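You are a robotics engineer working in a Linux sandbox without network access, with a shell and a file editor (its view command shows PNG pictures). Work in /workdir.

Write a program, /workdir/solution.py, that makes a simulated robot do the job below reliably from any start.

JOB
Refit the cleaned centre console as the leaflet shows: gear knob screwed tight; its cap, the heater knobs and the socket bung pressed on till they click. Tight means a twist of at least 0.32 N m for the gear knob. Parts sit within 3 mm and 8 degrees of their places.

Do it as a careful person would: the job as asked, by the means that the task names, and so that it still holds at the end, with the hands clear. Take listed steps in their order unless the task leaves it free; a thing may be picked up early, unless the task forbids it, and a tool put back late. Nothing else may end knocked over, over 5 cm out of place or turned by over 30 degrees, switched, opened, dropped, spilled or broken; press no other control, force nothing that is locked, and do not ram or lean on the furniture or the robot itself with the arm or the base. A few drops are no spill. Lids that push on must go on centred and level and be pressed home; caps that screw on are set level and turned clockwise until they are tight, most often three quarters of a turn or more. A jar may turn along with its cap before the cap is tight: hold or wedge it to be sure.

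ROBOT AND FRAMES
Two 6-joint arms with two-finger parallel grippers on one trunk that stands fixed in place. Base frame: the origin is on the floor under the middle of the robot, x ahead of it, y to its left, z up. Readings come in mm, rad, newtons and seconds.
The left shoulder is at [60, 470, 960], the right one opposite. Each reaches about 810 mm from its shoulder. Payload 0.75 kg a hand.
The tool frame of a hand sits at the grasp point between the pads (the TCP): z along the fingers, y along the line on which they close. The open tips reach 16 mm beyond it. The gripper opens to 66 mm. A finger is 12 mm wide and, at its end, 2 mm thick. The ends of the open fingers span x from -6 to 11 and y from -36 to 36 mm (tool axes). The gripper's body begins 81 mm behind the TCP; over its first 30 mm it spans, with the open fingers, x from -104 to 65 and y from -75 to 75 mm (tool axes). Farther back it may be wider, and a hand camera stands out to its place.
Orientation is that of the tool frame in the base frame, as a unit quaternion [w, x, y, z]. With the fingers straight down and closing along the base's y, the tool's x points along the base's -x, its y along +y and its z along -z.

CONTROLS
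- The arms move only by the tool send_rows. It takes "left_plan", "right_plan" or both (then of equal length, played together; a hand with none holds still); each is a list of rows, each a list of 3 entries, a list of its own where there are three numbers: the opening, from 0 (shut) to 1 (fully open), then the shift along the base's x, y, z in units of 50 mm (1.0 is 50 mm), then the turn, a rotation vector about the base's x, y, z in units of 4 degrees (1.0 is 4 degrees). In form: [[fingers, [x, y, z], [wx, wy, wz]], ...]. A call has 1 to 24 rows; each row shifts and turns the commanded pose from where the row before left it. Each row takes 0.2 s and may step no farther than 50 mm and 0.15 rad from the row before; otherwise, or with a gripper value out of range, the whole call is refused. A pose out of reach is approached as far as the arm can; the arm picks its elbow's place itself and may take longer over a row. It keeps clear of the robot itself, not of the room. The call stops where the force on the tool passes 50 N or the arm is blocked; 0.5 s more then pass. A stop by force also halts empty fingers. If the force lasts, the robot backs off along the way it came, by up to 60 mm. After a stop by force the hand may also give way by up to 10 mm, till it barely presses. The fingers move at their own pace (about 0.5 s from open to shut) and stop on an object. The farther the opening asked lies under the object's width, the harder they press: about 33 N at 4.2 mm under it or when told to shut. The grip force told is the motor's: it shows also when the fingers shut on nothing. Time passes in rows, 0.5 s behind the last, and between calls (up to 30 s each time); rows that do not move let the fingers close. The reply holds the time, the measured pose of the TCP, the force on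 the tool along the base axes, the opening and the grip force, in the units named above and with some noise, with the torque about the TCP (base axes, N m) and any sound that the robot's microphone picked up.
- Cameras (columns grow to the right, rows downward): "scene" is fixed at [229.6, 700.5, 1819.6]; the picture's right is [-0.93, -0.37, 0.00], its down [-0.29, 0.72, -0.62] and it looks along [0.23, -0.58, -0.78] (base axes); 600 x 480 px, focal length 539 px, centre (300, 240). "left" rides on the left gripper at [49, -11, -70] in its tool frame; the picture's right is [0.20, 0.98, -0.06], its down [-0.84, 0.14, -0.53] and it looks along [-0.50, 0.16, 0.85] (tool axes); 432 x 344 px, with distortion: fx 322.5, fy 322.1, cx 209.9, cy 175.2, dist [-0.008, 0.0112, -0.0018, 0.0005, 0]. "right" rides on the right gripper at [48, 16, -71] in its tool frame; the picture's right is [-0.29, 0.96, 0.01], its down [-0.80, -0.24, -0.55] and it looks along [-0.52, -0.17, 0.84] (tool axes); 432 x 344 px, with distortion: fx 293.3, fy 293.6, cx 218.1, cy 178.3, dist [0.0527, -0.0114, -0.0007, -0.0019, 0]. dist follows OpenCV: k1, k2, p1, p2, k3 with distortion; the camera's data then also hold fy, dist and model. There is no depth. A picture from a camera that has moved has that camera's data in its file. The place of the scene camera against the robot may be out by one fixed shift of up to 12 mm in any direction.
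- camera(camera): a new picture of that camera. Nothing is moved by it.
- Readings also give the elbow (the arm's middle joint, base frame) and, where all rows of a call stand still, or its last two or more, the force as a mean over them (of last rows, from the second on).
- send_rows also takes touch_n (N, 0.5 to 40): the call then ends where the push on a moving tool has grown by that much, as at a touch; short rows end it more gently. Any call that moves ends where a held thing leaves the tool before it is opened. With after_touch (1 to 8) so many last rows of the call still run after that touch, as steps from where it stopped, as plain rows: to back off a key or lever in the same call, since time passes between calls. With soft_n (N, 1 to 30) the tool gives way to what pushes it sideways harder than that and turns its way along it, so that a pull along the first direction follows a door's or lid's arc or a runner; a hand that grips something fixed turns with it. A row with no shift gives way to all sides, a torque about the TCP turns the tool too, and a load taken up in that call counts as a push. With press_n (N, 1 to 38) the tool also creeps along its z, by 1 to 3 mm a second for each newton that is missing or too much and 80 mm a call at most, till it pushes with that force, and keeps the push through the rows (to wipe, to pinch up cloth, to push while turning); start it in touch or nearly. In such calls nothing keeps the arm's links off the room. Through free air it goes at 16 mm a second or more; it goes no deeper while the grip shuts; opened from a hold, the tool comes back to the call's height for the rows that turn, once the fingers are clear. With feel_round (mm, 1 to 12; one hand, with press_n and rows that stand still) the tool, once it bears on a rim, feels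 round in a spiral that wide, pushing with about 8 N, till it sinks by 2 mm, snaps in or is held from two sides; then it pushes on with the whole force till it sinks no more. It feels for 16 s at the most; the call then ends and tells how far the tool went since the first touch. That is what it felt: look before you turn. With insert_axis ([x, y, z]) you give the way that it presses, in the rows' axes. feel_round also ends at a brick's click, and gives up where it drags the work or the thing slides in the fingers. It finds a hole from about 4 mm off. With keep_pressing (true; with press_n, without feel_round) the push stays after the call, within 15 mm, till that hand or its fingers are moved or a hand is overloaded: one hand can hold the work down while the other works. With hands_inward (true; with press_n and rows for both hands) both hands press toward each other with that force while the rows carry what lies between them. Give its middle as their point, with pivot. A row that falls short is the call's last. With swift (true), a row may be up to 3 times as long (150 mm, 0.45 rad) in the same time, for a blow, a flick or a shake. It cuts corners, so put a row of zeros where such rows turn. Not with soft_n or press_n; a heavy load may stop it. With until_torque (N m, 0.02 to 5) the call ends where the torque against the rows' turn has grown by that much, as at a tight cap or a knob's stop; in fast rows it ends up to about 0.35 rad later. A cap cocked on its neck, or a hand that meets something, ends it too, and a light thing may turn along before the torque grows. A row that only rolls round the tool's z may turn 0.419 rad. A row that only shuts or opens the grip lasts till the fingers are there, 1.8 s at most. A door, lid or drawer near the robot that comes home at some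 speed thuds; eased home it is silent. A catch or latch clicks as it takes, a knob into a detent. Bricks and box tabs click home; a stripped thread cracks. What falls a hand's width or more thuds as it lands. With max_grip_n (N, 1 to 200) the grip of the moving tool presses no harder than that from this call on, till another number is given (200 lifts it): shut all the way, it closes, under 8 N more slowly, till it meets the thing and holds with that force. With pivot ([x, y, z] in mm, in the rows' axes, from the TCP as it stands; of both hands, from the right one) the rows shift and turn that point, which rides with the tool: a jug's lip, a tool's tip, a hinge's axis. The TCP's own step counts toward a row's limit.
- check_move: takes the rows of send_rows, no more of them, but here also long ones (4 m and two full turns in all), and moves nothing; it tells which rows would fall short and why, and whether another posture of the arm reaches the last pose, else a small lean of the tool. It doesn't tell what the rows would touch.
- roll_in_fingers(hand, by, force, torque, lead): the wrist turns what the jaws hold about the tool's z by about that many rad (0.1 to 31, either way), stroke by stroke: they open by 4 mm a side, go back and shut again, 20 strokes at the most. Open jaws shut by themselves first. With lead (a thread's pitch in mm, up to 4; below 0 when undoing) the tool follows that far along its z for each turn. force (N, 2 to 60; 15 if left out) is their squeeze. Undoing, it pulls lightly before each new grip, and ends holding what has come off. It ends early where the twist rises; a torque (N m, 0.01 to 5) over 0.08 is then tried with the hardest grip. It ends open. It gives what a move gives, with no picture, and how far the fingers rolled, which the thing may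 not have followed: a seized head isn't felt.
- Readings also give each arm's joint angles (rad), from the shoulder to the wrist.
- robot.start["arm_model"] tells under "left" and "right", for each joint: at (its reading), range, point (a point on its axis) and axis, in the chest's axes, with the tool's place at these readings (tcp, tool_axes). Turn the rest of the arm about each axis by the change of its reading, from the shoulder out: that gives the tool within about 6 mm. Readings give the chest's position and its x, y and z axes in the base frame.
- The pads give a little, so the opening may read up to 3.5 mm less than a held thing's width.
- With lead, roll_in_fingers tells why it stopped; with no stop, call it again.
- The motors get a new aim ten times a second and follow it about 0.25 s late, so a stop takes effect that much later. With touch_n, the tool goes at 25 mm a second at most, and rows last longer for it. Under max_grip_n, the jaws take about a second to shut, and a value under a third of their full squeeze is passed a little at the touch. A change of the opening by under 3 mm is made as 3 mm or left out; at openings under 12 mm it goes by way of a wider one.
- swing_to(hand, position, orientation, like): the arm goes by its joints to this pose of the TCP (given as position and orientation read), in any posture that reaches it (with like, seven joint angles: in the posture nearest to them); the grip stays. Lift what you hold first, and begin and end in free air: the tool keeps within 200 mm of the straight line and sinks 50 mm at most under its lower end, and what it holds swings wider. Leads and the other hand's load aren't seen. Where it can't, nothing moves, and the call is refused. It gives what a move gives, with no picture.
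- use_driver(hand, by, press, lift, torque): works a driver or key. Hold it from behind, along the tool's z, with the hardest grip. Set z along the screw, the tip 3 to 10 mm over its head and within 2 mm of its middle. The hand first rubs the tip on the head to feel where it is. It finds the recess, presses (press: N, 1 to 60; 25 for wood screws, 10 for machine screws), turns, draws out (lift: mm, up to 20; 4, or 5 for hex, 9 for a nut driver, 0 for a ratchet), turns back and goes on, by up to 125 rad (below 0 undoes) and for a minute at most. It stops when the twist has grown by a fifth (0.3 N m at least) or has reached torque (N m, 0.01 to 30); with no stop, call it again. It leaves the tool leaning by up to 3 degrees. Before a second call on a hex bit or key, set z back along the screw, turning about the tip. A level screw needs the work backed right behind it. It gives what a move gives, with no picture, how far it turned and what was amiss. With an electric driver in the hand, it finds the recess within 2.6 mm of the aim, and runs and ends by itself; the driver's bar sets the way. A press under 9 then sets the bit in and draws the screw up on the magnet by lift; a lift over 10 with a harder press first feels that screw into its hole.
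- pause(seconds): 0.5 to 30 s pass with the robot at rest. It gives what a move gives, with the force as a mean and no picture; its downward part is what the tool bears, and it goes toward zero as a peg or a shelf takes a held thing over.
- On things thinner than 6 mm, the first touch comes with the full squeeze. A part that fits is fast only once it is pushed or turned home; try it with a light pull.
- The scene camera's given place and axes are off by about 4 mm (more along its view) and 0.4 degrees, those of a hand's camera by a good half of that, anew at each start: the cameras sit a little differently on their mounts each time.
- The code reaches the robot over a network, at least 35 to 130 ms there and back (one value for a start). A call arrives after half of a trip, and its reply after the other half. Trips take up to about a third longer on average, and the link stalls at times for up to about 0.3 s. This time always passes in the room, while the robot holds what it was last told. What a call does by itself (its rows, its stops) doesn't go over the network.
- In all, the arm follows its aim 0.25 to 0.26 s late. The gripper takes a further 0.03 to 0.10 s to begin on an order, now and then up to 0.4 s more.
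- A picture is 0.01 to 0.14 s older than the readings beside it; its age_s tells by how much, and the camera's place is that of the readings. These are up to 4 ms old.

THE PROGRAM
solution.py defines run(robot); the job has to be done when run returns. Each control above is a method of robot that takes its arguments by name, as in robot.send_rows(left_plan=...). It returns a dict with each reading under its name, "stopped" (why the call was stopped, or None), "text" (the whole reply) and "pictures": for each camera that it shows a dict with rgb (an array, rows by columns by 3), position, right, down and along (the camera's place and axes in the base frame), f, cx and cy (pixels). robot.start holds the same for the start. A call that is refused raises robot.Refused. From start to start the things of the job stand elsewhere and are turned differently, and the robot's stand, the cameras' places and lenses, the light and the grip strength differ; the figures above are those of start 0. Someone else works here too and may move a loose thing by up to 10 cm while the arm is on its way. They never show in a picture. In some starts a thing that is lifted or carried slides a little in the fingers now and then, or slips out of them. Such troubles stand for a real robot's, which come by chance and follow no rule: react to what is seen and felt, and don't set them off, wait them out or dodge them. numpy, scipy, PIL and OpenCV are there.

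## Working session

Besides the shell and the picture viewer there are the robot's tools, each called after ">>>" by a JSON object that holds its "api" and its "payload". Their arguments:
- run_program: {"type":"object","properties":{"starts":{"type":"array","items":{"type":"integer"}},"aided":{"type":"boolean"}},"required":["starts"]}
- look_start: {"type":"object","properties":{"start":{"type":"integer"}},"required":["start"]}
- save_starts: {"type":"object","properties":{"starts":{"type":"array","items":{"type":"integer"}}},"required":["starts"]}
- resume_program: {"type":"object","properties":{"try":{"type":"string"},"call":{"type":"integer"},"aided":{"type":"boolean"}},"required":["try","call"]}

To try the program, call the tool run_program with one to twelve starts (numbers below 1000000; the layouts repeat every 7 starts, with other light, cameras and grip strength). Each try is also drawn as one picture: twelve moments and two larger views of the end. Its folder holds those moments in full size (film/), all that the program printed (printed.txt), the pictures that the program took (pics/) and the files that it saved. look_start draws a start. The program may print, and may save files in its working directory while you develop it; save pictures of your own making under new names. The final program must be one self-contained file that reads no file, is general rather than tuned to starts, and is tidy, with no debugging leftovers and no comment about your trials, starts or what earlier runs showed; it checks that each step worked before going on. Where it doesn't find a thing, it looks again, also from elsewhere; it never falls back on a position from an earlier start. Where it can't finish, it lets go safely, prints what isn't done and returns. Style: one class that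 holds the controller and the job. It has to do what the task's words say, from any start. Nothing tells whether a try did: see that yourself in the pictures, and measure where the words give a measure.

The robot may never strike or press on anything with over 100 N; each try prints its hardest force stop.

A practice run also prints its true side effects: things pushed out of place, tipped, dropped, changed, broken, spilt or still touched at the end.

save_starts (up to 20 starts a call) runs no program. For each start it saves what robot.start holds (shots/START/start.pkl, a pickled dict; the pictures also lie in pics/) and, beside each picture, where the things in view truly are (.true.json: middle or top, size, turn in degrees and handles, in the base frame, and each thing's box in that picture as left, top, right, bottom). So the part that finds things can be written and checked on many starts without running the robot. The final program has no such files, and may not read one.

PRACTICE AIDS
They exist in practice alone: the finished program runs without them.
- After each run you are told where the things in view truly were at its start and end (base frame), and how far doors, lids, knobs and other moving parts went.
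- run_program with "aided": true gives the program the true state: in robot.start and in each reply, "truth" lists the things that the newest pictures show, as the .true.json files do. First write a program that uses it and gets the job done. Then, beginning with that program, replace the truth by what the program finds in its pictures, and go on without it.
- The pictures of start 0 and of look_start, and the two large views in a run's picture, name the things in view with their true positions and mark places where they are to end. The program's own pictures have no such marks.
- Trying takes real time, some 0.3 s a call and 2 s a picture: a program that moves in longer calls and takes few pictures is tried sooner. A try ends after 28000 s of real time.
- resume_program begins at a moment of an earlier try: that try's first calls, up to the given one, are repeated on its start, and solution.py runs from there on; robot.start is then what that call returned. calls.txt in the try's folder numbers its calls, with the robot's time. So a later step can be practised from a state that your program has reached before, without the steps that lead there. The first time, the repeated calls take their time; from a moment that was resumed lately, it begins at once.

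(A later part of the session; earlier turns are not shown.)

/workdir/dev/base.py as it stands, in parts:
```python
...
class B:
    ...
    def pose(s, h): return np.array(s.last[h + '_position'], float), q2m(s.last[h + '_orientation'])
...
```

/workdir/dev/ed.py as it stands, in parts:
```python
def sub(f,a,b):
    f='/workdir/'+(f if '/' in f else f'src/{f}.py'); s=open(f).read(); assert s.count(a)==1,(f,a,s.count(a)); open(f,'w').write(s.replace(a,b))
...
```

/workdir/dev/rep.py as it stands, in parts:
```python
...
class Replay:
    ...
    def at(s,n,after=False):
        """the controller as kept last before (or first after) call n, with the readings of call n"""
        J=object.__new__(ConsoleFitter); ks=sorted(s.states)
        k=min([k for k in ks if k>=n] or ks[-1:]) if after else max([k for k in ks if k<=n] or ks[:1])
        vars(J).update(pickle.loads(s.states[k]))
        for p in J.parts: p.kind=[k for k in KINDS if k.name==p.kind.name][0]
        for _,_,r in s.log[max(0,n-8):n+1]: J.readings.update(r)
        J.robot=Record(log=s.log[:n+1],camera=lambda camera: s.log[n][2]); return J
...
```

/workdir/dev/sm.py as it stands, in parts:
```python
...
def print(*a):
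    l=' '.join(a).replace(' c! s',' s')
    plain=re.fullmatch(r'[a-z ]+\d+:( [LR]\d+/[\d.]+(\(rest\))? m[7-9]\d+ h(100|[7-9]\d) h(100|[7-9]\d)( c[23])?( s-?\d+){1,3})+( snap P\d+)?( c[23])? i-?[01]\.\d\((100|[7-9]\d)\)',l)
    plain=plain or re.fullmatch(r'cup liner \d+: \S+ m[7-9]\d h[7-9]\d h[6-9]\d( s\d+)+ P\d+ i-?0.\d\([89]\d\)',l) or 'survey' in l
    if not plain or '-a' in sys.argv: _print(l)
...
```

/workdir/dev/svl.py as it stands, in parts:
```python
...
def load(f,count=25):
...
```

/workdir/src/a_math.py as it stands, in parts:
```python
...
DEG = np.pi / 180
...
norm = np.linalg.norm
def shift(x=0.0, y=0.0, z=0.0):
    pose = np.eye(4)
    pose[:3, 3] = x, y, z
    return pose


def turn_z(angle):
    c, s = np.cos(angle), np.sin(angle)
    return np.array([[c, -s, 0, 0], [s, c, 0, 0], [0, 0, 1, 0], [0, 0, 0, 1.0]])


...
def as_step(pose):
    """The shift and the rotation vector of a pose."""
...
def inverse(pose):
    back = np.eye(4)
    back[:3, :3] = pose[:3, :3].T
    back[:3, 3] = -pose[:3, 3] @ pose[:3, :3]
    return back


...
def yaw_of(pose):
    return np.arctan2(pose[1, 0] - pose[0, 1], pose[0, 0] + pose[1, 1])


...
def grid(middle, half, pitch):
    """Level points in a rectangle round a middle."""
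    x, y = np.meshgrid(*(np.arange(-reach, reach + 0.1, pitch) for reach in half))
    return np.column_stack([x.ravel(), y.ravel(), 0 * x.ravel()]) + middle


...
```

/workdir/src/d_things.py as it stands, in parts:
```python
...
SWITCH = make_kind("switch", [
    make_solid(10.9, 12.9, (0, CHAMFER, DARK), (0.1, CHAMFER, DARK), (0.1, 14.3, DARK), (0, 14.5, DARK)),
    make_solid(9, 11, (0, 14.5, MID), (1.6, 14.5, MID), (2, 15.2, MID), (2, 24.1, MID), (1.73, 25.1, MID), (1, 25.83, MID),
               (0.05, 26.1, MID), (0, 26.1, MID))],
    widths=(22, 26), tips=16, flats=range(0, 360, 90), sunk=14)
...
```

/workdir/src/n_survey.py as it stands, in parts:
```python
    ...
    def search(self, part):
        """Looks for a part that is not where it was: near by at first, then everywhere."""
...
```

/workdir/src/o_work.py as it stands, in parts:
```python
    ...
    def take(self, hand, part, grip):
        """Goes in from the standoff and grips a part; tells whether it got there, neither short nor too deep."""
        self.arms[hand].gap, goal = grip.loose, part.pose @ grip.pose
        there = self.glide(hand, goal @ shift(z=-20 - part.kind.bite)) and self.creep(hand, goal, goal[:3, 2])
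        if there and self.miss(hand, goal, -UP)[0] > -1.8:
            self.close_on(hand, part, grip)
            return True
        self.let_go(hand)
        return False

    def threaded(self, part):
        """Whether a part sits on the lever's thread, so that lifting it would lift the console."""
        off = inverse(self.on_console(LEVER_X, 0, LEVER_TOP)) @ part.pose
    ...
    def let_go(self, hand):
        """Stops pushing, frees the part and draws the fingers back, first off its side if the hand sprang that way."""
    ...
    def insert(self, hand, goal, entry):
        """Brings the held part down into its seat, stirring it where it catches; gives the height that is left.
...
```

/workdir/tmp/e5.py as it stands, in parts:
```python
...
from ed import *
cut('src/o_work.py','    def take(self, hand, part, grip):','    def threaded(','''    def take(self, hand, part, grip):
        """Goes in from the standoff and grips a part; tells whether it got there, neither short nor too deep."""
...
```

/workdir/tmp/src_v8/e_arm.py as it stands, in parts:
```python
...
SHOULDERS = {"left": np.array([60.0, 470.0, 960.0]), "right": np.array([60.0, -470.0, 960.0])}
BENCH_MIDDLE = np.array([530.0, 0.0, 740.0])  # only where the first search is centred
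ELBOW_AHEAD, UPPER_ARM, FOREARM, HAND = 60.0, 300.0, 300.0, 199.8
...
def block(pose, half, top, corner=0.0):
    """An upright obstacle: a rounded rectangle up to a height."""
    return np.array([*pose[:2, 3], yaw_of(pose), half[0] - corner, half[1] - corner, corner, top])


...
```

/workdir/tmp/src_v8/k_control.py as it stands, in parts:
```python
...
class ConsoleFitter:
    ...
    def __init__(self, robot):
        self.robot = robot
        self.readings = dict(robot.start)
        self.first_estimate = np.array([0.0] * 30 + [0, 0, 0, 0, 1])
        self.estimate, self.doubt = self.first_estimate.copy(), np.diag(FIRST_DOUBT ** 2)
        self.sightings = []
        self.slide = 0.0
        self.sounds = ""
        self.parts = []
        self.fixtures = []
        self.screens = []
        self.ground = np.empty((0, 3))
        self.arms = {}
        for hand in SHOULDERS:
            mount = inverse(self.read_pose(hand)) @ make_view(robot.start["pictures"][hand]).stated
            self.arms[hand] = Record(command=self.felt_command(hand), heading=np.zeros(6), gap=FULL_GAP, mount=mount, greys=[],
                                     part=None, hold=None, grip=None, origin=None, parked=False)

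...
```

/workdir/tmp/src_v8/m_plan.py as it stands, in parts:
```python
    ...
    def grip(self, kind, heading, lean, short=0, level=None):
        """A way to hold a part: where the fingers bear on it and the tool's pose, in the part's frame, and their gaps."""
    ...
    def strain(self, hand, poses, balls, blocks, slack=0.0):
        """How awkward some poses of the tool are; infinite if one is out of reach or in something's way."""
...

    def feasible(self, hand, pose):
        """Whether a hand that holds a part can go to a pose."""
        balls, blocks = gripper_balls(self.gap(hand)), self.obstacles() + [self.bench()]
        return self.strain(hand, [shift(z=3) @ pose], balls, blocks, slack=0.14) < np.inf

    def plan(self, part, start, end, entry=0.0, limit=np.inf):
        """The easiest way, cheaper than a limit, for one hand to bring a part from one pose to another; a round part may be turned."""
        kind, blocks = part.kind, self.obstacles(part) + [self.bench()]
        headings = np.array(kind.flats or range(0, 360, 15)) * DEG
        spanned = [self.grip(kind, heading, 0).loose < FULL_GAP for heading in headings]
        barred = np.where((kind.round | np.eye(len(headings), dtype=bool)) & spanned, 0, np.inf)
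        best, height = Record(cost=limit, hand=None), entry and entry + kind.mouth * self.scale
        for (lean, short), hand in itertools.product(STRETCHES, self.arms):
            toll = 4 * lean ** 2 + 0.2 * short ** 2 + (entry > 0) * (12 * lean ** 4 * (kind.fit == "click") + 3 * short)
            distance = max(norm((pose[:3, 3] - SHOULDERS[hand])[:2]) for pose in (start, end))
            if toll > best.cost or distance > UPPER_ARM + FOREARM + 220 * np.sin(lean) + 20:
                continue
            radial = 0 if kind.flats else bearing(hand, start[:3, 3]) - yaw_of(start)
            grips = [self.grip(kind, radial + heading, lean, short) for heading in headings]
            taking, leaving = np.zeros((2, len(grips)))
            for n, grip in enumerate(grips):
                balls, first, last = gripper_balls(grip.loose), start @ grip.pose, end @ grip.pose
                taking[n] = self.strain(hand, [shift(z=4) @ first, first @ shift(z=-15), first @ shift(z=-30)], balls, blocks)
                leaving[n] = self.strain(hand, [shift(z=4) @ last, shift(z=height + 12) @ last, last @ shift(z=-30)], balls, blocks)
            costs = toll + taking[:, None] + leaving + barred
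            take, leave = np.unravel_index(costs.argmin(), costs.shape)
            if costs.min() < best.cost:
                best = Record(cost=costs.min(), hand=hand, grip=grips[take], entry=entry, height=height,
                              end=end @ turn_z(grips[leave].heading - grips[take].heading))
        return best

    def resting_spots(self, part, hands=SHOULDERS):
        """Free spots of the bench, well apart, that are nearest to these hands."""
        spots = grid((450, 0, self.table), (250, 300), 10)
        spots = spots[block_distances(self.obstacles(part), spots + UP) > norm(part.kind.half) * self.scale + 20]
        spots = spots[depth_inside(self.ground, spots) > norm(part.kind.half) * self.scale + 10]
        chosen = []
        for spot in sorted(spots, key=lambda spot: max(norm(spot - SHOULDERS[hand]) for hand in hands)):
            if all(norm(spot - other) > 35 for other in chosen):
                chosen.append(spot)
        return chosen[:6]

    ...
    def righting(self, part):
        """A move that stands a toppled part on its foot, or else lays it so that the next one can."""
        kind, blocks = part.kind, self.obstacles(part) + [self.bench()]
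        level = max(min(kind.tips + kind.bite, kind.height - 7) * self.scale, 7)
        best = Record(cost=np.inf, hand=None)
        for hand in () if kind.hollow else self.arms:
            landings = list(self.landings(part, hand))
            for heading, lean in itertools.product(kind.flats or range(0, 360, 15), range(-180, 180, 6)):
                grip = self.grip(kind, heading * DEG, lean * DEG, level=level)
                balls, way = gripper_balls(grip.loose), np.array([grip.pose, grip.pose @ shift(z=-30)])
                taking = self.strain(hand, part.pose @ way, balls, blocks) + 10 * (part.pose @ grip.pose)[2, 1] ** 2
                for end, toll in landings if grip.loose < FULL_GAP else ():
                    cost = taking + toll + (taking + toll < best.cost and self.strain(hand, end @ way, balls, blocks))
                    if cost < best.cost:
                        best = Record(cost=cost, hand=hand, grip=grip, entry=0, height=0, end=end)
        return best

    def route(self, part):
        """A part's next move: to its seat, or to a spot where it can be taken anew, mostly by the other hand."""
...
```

```bash
cd /workdir; cp -r src tmp/src_v9; python - <<'E'
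import sys; sys.path.insert(0,'dev')
from ed import *
sub('src/e_arm.py','BENCH_MIDDLE = np','TRUNK_HALF, TRUNK_TOP = (187, 700), 822.0  # with the margin that the robot keeps\nBENCH_MIDDLE = np')
sub('src/k_control.py','self.fixtures = []','self.fixtures = [block(np.eye(4), TRUNK_HALF, TRUNK_TOP)]')
sub('src/m_plan.py','grid((450, 0, self.table), (250, 300), 10)','grid((490, 0, self.table), (210, 300), 10)')
E
python dev/build.py; cat > tmp/rt.py <<'E'
import sys; sys.path.insert(0,'dev')
from rep import *
np.set_printoptions(precision=0,suppress=True,linewidth=200)
T=block(np.eye(4), TRUNK_HALF, TRUNK_TOP)
def d(J,p):
    m=J.route(p)
    return 'none' if not m.hand else '%s l%.0f h%.0f c%.1f e%.0f %s'%(m.hand,m.grip.lean/DEG,yaw_of(p.pose@turn_z(m.grip.heading))/DEG,m.cost,m.entry,m.end[:2,3])
for s in range(114,121):
    R=Replay('044_start%d'%s); n=min(R.states); J=R.at(n); F=list(J.fixtures)
    for p in J.parts:
        if p.pose[0,3]>340 and p.kind is not SWITCH: continue
        J.fixtures=F; a=d(J,p); J.fixtures=F+[T]; b=d(J,p)
        if a!=b: print(s,p.name,p.pose[:2,3],a,'->',b)
R=Replay('044_start120'); J=R.at(282); J.fixtures.append(T); p=[p for p in J.parts if p.name=='green switch'][0]
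P=p.pose
for dx in (0,-10):
  for t in range(0,180,30):
    p.pose=shift(dx)@P@turn_z(t*DEG); print(dx,t,d(J,p))
E
python tmp/rt.py
```

```text
120 blue switch [280.  17.] right l16 h3 c1.8 e14 [481. -12.] -> right l16 h3 c2.2 e14 [481. -12.]
120 orange switch [256.  63.] right l4 h54 c1.2 e14 [ 479. -169.] -> right l0 h54 c1.2 e14 [ 479. -169.]
0 0 left l20 h144 c1.8 e0 [300. -30.]
0 30 left l4 h174 c0.8 e0 [300. -30.]
0 60 left l12 h-156 c1.1 e0 [300. -30.]
0 90 left l20 h144 c2.2 e0 [300.  30.]
0 120 left l0 h-6 c0.9 e0 [320.   0.]
0 150 right l36 h114 c4.7 e14 [ 520. -159.]
-10 0 left l28 h144 c2.5 e0 [300. -30.]
-10 30 left l12 h174 c1.1 e0 [300. -30.]
-10 60 left l20 h-156 c1.7 e0 [300. -30.]
-10 90 right l32 h144 c4.7 e14 [ 520. -159.]
-10 120 left l0 h-6 c0.9 e0 [320.   0.]
-10 150 left l20 h-156 c2.2 e0 [300.  30.]
```

```bash
cd /workdir; sed -i 's/(187, 700), 822.0/(185, 700), 838.0/' src/e_arm.py; python dev/build.py; python tmp/rt.py
```

```text
120 blue switch [280.  17.] right l16 h3 c1.8 e14 [481. -12.] -> left l20 h-87 c2.3 e14 [481. -12.]
120 orange switch [256.  63.] right l4 h54 c1.2 e14 [ 479. -169.] -> right l0 h54 c1.7 e14 [ 479. -169.]
0 0 left l20 h144 c1.9 e0 [300. -30.]
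0 30 left l8 h174 c0.9 e0 [300. -30.]
0 60 left l16 h-156 c1.2 e0 [300. -30.]
0 90 left l24 h144 c2.4 e0 [300.  30.]
0 120 left l8 h174 c1.4 e0 [280.   0.]
0 150 left l16 h-156 c1.7 e0 [300.  30.]
-10 0 left l28 h144 c2.5 e0 [300. -30.]
-10 30 left l12 h174 c1.1 e0 [300. -30.]
-10 60 left l24 h-156 c1.8 e0 [300. -30.]
-10 90 right l32 h144 c4.7 e14 [ 520. -159.]
-10 120 left l12 h174 c1.5 e0 [280.   0.]
-10 150 left l24 h-156 c2.2 e0 [300.  30.]
```

```bash
cd /workdir; python - <<'E'
import sys; sys.path.insert(0,'dev')
from ed import *
sub('src/k_control.py','part=None, hold=None, grip=None, origin=None, parked=False)','part=None, hold=None, grip=None, origin=None, parked=False, balks=[])')
sub('src/m_plan.py','''    def feasible(self''','''    def balked(self, hand, pose):
        """A toll on a grip that is much like those which a hand has failed to reach."""
        return 2 * sum(norm(as_step(inverse(balk) @ pose) * [1, 1, 1, 40, 40, 40]) < 25 for balk in self.arms[hand].balks)

    def feasible(self''')
sub('src/m_plan.py','''first @ shift(z=-30)], balls, blocks)
''','''first @ shift(z=-30)], balls, blocks)
                taking[n] += self.balked(hand, first)
''')
sub('src/m_plan.py','''                taking = self.strain(hand, part.pose @ way, balls, blocks) + 10 * (part.pose @ grip.pose)[2, 1] ** 2
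''','''                first = part.pose @ way
                taking = self.strain(hand, first, balls, blocks) + self.balked(hand, first[0]) + 10 * first[0, 2, 1] ** 2
''')
sub('src/o_work.py','''            return True
        self.let_go(hand)
        return False

    def threaded''','''            return True
        self.arms[hand].balks.append(goal)
        self.let_go(hand)
        return False

    def threaded''')
E
cat src/a_math.py src/d_things.py; python dev/build.py dev/dbg.py; grep -l "robot's body" runs/04[34]*/calls.txt | head; cat > tmp/oor.py <<'E'
import sys,glob,pickle,re,collections
for f in sorted(glob.glob('/workdir/runs/%s_*/log.pkl'%sys.argv[1])):
    L=pickle.load(open(f,'rb')); c=collections.defaultdict(list)
    for n,(k,kw,r) in enumerate(L):
        m=re.search(r'\(row \d+: ([^;]*); short by ([\d.]+)',r['text'])
        if m: c[m[1][:32]].append((n,float(m[2])))
    print(f.split('/')[-2],{k:(len(v),max(v,key=lambda x:x[1])) for k,v in c.items()})
E
python tmp/oor.py 044
```

```text
import functools
import itertools
from types import SimpleNamespace as Record

import cv2
import numpy as np
from scipy.optimize import linear_sum_assignment
from scipy.spatial import ConvexHull
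from scipy.spatial.transform import Rotation

# ---------------------------------------------------------------- poses (4 x 4, mm and rad)

DEG = np.pi / 180
UP = np.array([0.0, 0.0, 1.0])
FINGERS_DOWN = np.diag([-1.0, 1.0, -1.0, 1.0])
norm = np.linalg.norm


def shift(x=0.0, y=0.0, z=0.0):
    pose = np.eye(4)
    pose[:3, 3] = x, y, z
    return pose


def turn_z(angle):
    c, s = np.cos(angle), np.sin(angle)
    return np.array([[c, -s, 0, 0], [s, c, 0, 0], [0, 0, 1, 0], [0, 0, 0, 1.0]])


def turn_y(angle):
    c, s = np.cos(angle), np.sin(angle)
    return np.array([[c, 0, s, 0], [0, 1, 0, 0], [-s, 0, c, 0], [0, 0, 0, 1.0]])


def as_pose(step):
    """The pose given by a shift and a rotation vector."""
    pose = shift(*step[:3])
    pose[:3, :3] = cv2.Rodrigues(np.array(step[3:6], float))[0]
    return pose


def as_step(pose):
    """The shift and the rotation vector of a pose."""
    m = pose[:3, :3]
    axis = np.array([m[2, 1] - m[1, 2], m[0, 2] - m[2, 0], m[1, 0] - m[0, 1]]) / 2
    sine, cosine = norm(axis), (np.trace(m) - 1) / 2
    if cosine < -0.9:
        return np.concatenate([pose[:3, 3], Rotation.from_matrix(m).as_rotvec()])
    return np.concatenate([pose[:3, 3], axis * (np.arctan2(sine, cosine) / sine if sine > 1e-9 else 1.0)])


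def inverse(pose):
    back = np.eye(4)
    back[:3, :3] = pose[:3, :3].T
    back[:3, 3] = -pose[:3, 3] @ pose[:3, :3]
    return back


def carry(pose, points):
    return np.asarray(points, float) @ pose[:3, :3].T + pose[:3, 3]


def adjoint(pose):
    """Takes a small step in the pose's own frame to the same step in the outer frame."""
    m = np.zeros((6, 6))
    m[:3, :3] = m[3:, 3:] = pose[:3, :3]
    m[:3, 3:] = np.cross(pose[:3, 3], pose[:3, :3].T).T
    return m


def blend(first, second, share):
    """The pose that share of the straight way from the first to the second."""
    return first @ as_pose(as_step(inverse(first) @ second) * share)


def yaw_of(pose):
    return np.arctan2(pose[1, 0] - pose[0, 1], pose[0, 0] + pose[1, 1])


def upright(pose):
    return shift(*pose[:3, 3]) @ turn_z(yaw_of(pose))


def lean_of(pose):
    return np.arccos(np.clip(pose[2, 2], -1, 1))


def toppled(pose):
    return bool(lean_of(pose) > 25 * DEG)


def nearer_twin(pose, likely):
    """Of a pose and the same turned half round, which look alike, the one whose axes are nearer to the likely ones."""
    return max(pose, pose @ turn_z(np.pi), key=lambda twin: (twin * likely)[:3, :3].sum())


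def unit(vectors):
    return vectors / np.maximum(norm(vectors, axis=-1, keepdims=True), 1e-9)


def spread(*sigmas):
    """Covariance from three deviations in mm and three in degrees."""
    return np.diag((np.array(sigmas, float) * [1, 1, 1, DEG, DEG, DEG]) ** 2)


def scatter(pose, covariance, count):
    """Poses that are strewn round a pose."""
    return [pose @ as_pose(step) for step in np.random.default_rng(0).multivariate_normal(np.zeros(6), covariance, count)]


def grid(middle, half, pitch):
    """Level points in a rectangle round a middle."""
    x, y = np.meshgrid(*(np.arange(-reach, reach + 0.1, pitch) for reach in half))
    return np.column_stack([x.ravel(), y.ravel(), 0 * x.ravel()]) + middle


def depth_inside(area, points):
    """How far points lie inside the hull of an area's points, seen from above."""
    sides = ConvexHull(area[:, :2]).equations
    return -(points[:, :2] @ sides[:, :2].T + sides[:, 2]).max(1)


# ---------------------------------------------------------------- the console and its parts
# Sizes are nominal; one common scale is measured at run time. A part's frame is at the middle of its
# foot. The console's is at the middle of its top face, with x from the heater end to the cup end.

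DARK, BROWN, MID, LIGHT = 0.1, 0.3, 0.5, 0.8
CONSOLE_HALF = np.array([200.0, 80.0])
CONSOLE_HEIGHT = 45.0
LEVER_X, LEVER_TOP = -35.0, 72.8
THREAD_START, THREAD_END = 68.6, 58.0
HEATER_X, SPINDLE_Y, SPINDLE_TOP = -168.0, 50.0, 11.0
SWITCH_HOLES = [(x, y) for x in (-112.0, 42.0) for y in (42.0, 0.0, -42.0)]
CUP_HOLES = [(105.0, 38.0), (105.0, -38.0)]
COIN_X = 170.0
CHAMFER = 1.25
SNUG, TIGHT, AMPLE = 0.36, 0.55, 0.75  # torques as read, which include about 0.2 N m of the wrist's friction
FIRM_PRESS, HARD_PRESS = 38, 44
POSSIBLE, LIKELY, SURE = 0.48, 0.6, 0.75  # shares of an outline that lie on edges
ON_FOOT, ON_HEAD = 0, 180 * DEG
ASKEW, ODD = spread(0, 0, 4, 11, 11, 0), 0.07  # a toppled part's pose is more in doubt, and it must fit that much better
COLOUR_NAMES = ("white", "red", "orange", "yellow", "green", "blue")


def make_kind(name, solids, widths, tips, flats=(), sunk=0.0, entry=None, mouth=0.0, fit="loose", bite=4.0, hollow=False,
              side=88):
    """A kind of part.

    widths: where it is held, across x and y; tips: height of the fingertips; flats: the headings (degrees) at which
    the fingers meet flat faces; sunk: how much of it its seat hides; entry: how far above its seat it first meets the
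    console; mouth: how far it is over the lever by then; fit: loose, click or screw; bite: how far behind the tips
    the fingers bear on it; hollow: it would squash in a grip, so the fingers spread inside it; side: its tilt (degrees)
    when it lies on its side.
    """
    half = np.max([solid.core + solid.corners[:, 0].max() for solid in solids], axis=0)
    crown = solids[-1]
    top = crown.corners[:, 1].argmax()
    return Record(name=name, solids=solids, widths=widths, tips=tips, flats=flats, sunk=sunk, entry=entry or sunk,
                  mouth=mouth, fit=fit, bite=bite, hollow=hollow, side=side * DEG, half=half, height=crown.corners[top, 1],
                  round=half[0] == half[1], shade=crown.shade[top], face=swept(crown, crown.corners[[top]] - [2, 0])[0],
                  lookalikes=[np.eye(4)] + [turn_z(90 * DEG)] * bool(1 < half.max() / half.min() < 1.5),
                  skin=np.vstack([swept(solid, solid.corners)[:, ::2].reshape(-1, 3) for solid in solids]))


SWITCH = make_kind("switch", [
    make_solid(10.9, 12.9, (0, CHAMFER, DARK), (0.1, CHAMFER, DARK), (0.1, 14.3, DARK), (0, 14.5, DARK)),
    make_solid(9, 11, (0, 14.5, MID), (1.6, 14.5, MID), (2, 15.2, MID), (2, 24.1, MID), (1.73, 25.1, MID), (1, 25.83, MID),
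               (0.05, 26.1, MID), (0, 26.1, MID))],
    widths=(22, 26), tips=16, flats=range(0, 360, 90), sunk=14)
BUNG = make_kind("socket bung", [
    make_solid(0, 0, (0, 0, MID), (9.1, 0, MID), (10, 0.9, MID), (10, 15.1, DARK), (12.3, 15.1, DARK), (12.3, 27.7, DARK),
               (10, 30, DARK), (7.6, 30, MID), (4.9, 30, DARK), (0, 30, DARK))],
    widths=(24,), tips=18, sunk=15.4, fit="click")
HEATER_KNOB = make_kind("heater knob", [
    make_solid(0, 0, (0, 0, DARK), (15.6, 0, DARK), (16.8, 1.2, DARK), (17.1, 14.6, LIGHT), (17.1, 18.2, DARK), (14.7, 20, DARK),
               (0, 20, DARK))],
    widths=(34,), tips=5, entry=SPINDLE_TOP, fit="click")
COIN_HOLDER = make_kind("coin holder", [
    make_solid(11.9, 44.7, (0, 0, BROWN), (2.6, 0, BROWN), (5, 5.2, BROWN), (5, 27.4, BROWN), (4.3, 27.6, BROWN),
               (2.4, 27.6, BROWN), (2.4, 4.2, BROWN), (2, 3.4, BROWN), (1.2, 3, BROWN), (0, 3, BROWN))],
    widths=(34, 100), tips=18, flats=range(0, 360, 90), sunk=16)
CUP_LINER = make_kind("cup liner", [
    make_solid(0, 0, (0, 0, DARK), (27.4, 0, DARK), (29, 1.6, DARK), (29, 44.2, LIGHT), (29, 47.3, DARK), (27.8, 47.4, DARK),
               (26.1, 47.4, DARK), (26.1, 7.4, DARK), (25.6, 6.4, DARK), (24.6, 5.9, DARK), (0, 5.9, DARK))],
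    widths=(52,), tips=37, sunk=36, bite=10, hollow=True)
GAITER = make_kind("gaiter", [
    make_solid(39, 35, (0, 0, MID), (2.7, 0, MID), (2.7, 8.4, LIGHT), (0, 8.4, LIGHT), count=30),
    make_solid(0, 0, (0, 8.4, DARK), (34.8, 8.4, DARK), (29.2, 18.5, DARK), (20.5, 32, DARK), (12.8, 40.5, DARK),
               (12.8, 54, DARK), (5.6, 54, DARK), (5.6, 10, DARK), (0, 10, DARK))],
    widths=(25.6,), tips=42, flats=range(15, 360, 30), sunk=6, entry=LEVER_TOP + 6 - 34, mouth=34)
COLLAR = make_kind("collar", [
    make_solid(0, 0, (5.3, 0, MID), (13.9, 0, MID), (15, 1.1, MID), (15, 9.5, LIGHT), (5.3, 9.5, DARK), (5.3, 0, DARK))],
    widths=(30,), tips=1.5, entry=LEVER_TOP - 48)
GEAR_KNOB = make_kind("gear knob", [
    make_solid(0, 0, (0, 0, DARK), (12.4, 0, DARK), (12.8, 0.4, DARK), (12.8, 8.6, DARK), (19.6, 18.3, DARK), (21.9, 25.5, DARK),
               (22, 35.7, DARK), (20.7, 39.3, DARK), (16.1, 46, DARK), (11.3, 46, DARK), (11.3, 39.3, DARK), (0, 39.3, DARK))],
    widths=(44,), tips=16, entry=LEVER_TOP - THREAD_START, fit="screw", bite=13, side=72)
KNOB_CAP = make_kind("knob cap", [
    make_solid(0, 0, (0, 0, DARK), (8, 0, DARK), (10, 2, DARK), (10, 5.5, MID), (15, 5.5, MID), (15.5, 6, MID),
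               (15.5, 13.4, LIGHT), (14.1, 15, LIGHT), (8, 15.1, LIGHT), (0, 15.1, LIGHT))],
    widths=(31,), tips=7.3, sunk=6, fit="click")
KINDS = (SWITCH, BUNG, HEATER_KNOB, COIN_HOLDER, CUP_LINER, GAITER, COLLAR, GEAR_KNOB, KNOB_CAP)

# The leaflet's steps in their order, each with its parts and their seats on the console.
STEPS = ([(SWITCH, x, y, -SWITCH.sunk) for x, y in SWITCH_HOLES[:3]],
         [(SWITCH, x, y, -SWITCH.sunk) for x, y in SWITCH_HOLES[3:]],
         [(BUNG, HEATER_X, 0, -BUNG.sunk)] + [(HEATER_KNOB, HEATER_X, y, 0) for y in (SPINDLE_Y, -SPINDLE_Y)],
         [(CUP_LINER, x, y, -CUP_LINER.sunk) for x, y in CUP_HOLES] + [(COIN_HOLDER, COIN_X, 0, -COIN_HOLDER.sunk)],
         [(GAITER, LEVER_X, 0, -GAITER.sunk)],
         [(COLLAR, LEVER_X, 0, GAITER.height - GAITER.sunk)],
         [(GEAR_KNOB, LEVER_X, 0, THREAD_END)],
         [(KNOB_CAP, LEVER_X, 0, THREAD_END + GEAR_KNOB.height - KNOB_CAP.sunk)])

HOLE_EDGES = np.vstack([circle(HEATER_X, 0, 0, 10.3, 24, bright=-1), oblong(COIN_X, 0, 0, 17.75, 50.65, 1.5, 4, bright=-1),
                        oblong(LEVER_X, 0, 0, 43.1, 39.1, 1.5, 4, bright=-1, weight=0.5)]
                       + [oblong(x, y, 0, 11.55, 13.55, 1.5, 3, bright=-1) for x, y in SWITCH_HOLES]
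                       + [circle(x, y, 0, 29.35, 48, bright=-1) for x, y in CUP_HOLES])
RIM_EDGES = oblong(0, 0, 0, *CONSOLE_HALF, 14, 5, weight=0.5)
DOT_EDGES = np.vstack([circle(HEATER_X + 21 * np.cos(angle), y + 21 * np.sin(angle), 0.2, 1.2, 4, weight=0.7)
                       for y in (-SPINDLE_Y, SPINDLE_Y) for angle in np.linspace(-25, 205, 8) * DEG])


def console_outline(eye):
    """The edges of the empty console that show from the eye."""
    holes, rim = HOLE_EDGES.copy(), RIM_EDGES.copy()
    near_side = slant(holes, eye)[:, None] > 1
    holes[:, :3] += CHAMFER * np.where(near_side, outward(holes), -UP)
    rim[:, 6] = slant(rim, eye) > 0.1
    rows = [holes, rim, DOT_EDGES, rod_sides(LEVER_X, 0, 10, 70, 5, eye, weight=0.5)]
    for y in (-SPINDLE_Y, SPINDLE_Y):
        rows += [rod_sides(HEATER_X, y, 3, 10, 3.2, eye, weight=0.5), circle(HEATER_X, y, SPINDLE_TOP, 2.8, 10, bright=1, weight=0.5)]
    return np.vstack(rows)


def rigid(edges):
    return lambda eye: edges


def doubt_of(kind, covariance):
    """The covariance of a part's pose; the yaw of a round one cannot be seen and is left alone."""
    keep = np.array([1, 1, 1, 1, 1, not kind.round])
    return covariance * np.outer(keep, keep)


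def scaled(outline, scale):
    return lambda eye: outline(eye / scale) * [scale, scale, scale, 1, 1, 1, 1, 1]


def part_outline(kind, scale, seated=False):
    def outline(eye):
        edges = solids_outline(kind.solids, eye)
        return edges[edges[:, 2] > kind.sunk + 0.4] if seated else edges
    return scaled(outline, scale)


# The leaflet is a board on a stand. Its frame is at the middle of its lower edge, with y up the sheet.
LEAFLET_HALF, LEAFLET_HEIGHT = 216.5, 311.0
LEAFLET_SLOPE = as_pose([0, 0, 0, 60 * DEG, 0, 0])
PLAN_MIDDLE, PLAN_SCALE = np.array([126.8, 43.6]), 0.36
PLAN_SWITCHES = PLAN_MIDDLE + PLAN_SCALE * np.array(SWITCH_HOLES)
PLAN_RIM = oblong(*PLAN_MIDDLE, 0, *PLAN_SCALE * CONSOLE_HALF, 5, 4, bright=-1)
PLAN_EDGES = np.vstack([PLAN_RIM] + [oblong(x, y, 0, 3.9, 4.6, 1, bright=1, weight=0.5) for x, y in PLAN_SWITCHES])
LEAFLET_EDGES = np.vstack([PLAN_RIM, oblong(0, LEAFLET_HEIGHT / 2, 0, LEAFLET_HALF, LEAFLET_HEIGHT / 2, 0, 14, bright=1),
                           polygon([(-103, 42), (32, 10), (42, 59), (-94, 85)], 5, bright=-1),
                           polygon([(-208, 217), (-119, 198), (-113, 229), (-202, 246)], 5, bright=-1)])


044_start114 {}
044_start115 {'joint 2 at its end (1 is at the ': (2, (657, 11.0))}
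044_start116 {}
044_start117 {}
044_start118 {}
044_start119 {}
044_start120 {"the arm would meet the robot's b": (98, (310, 18.0))}
044_start121 {}
044_start122 {}
044_start123 {}
044_start124 {}
044_start125 {}
```

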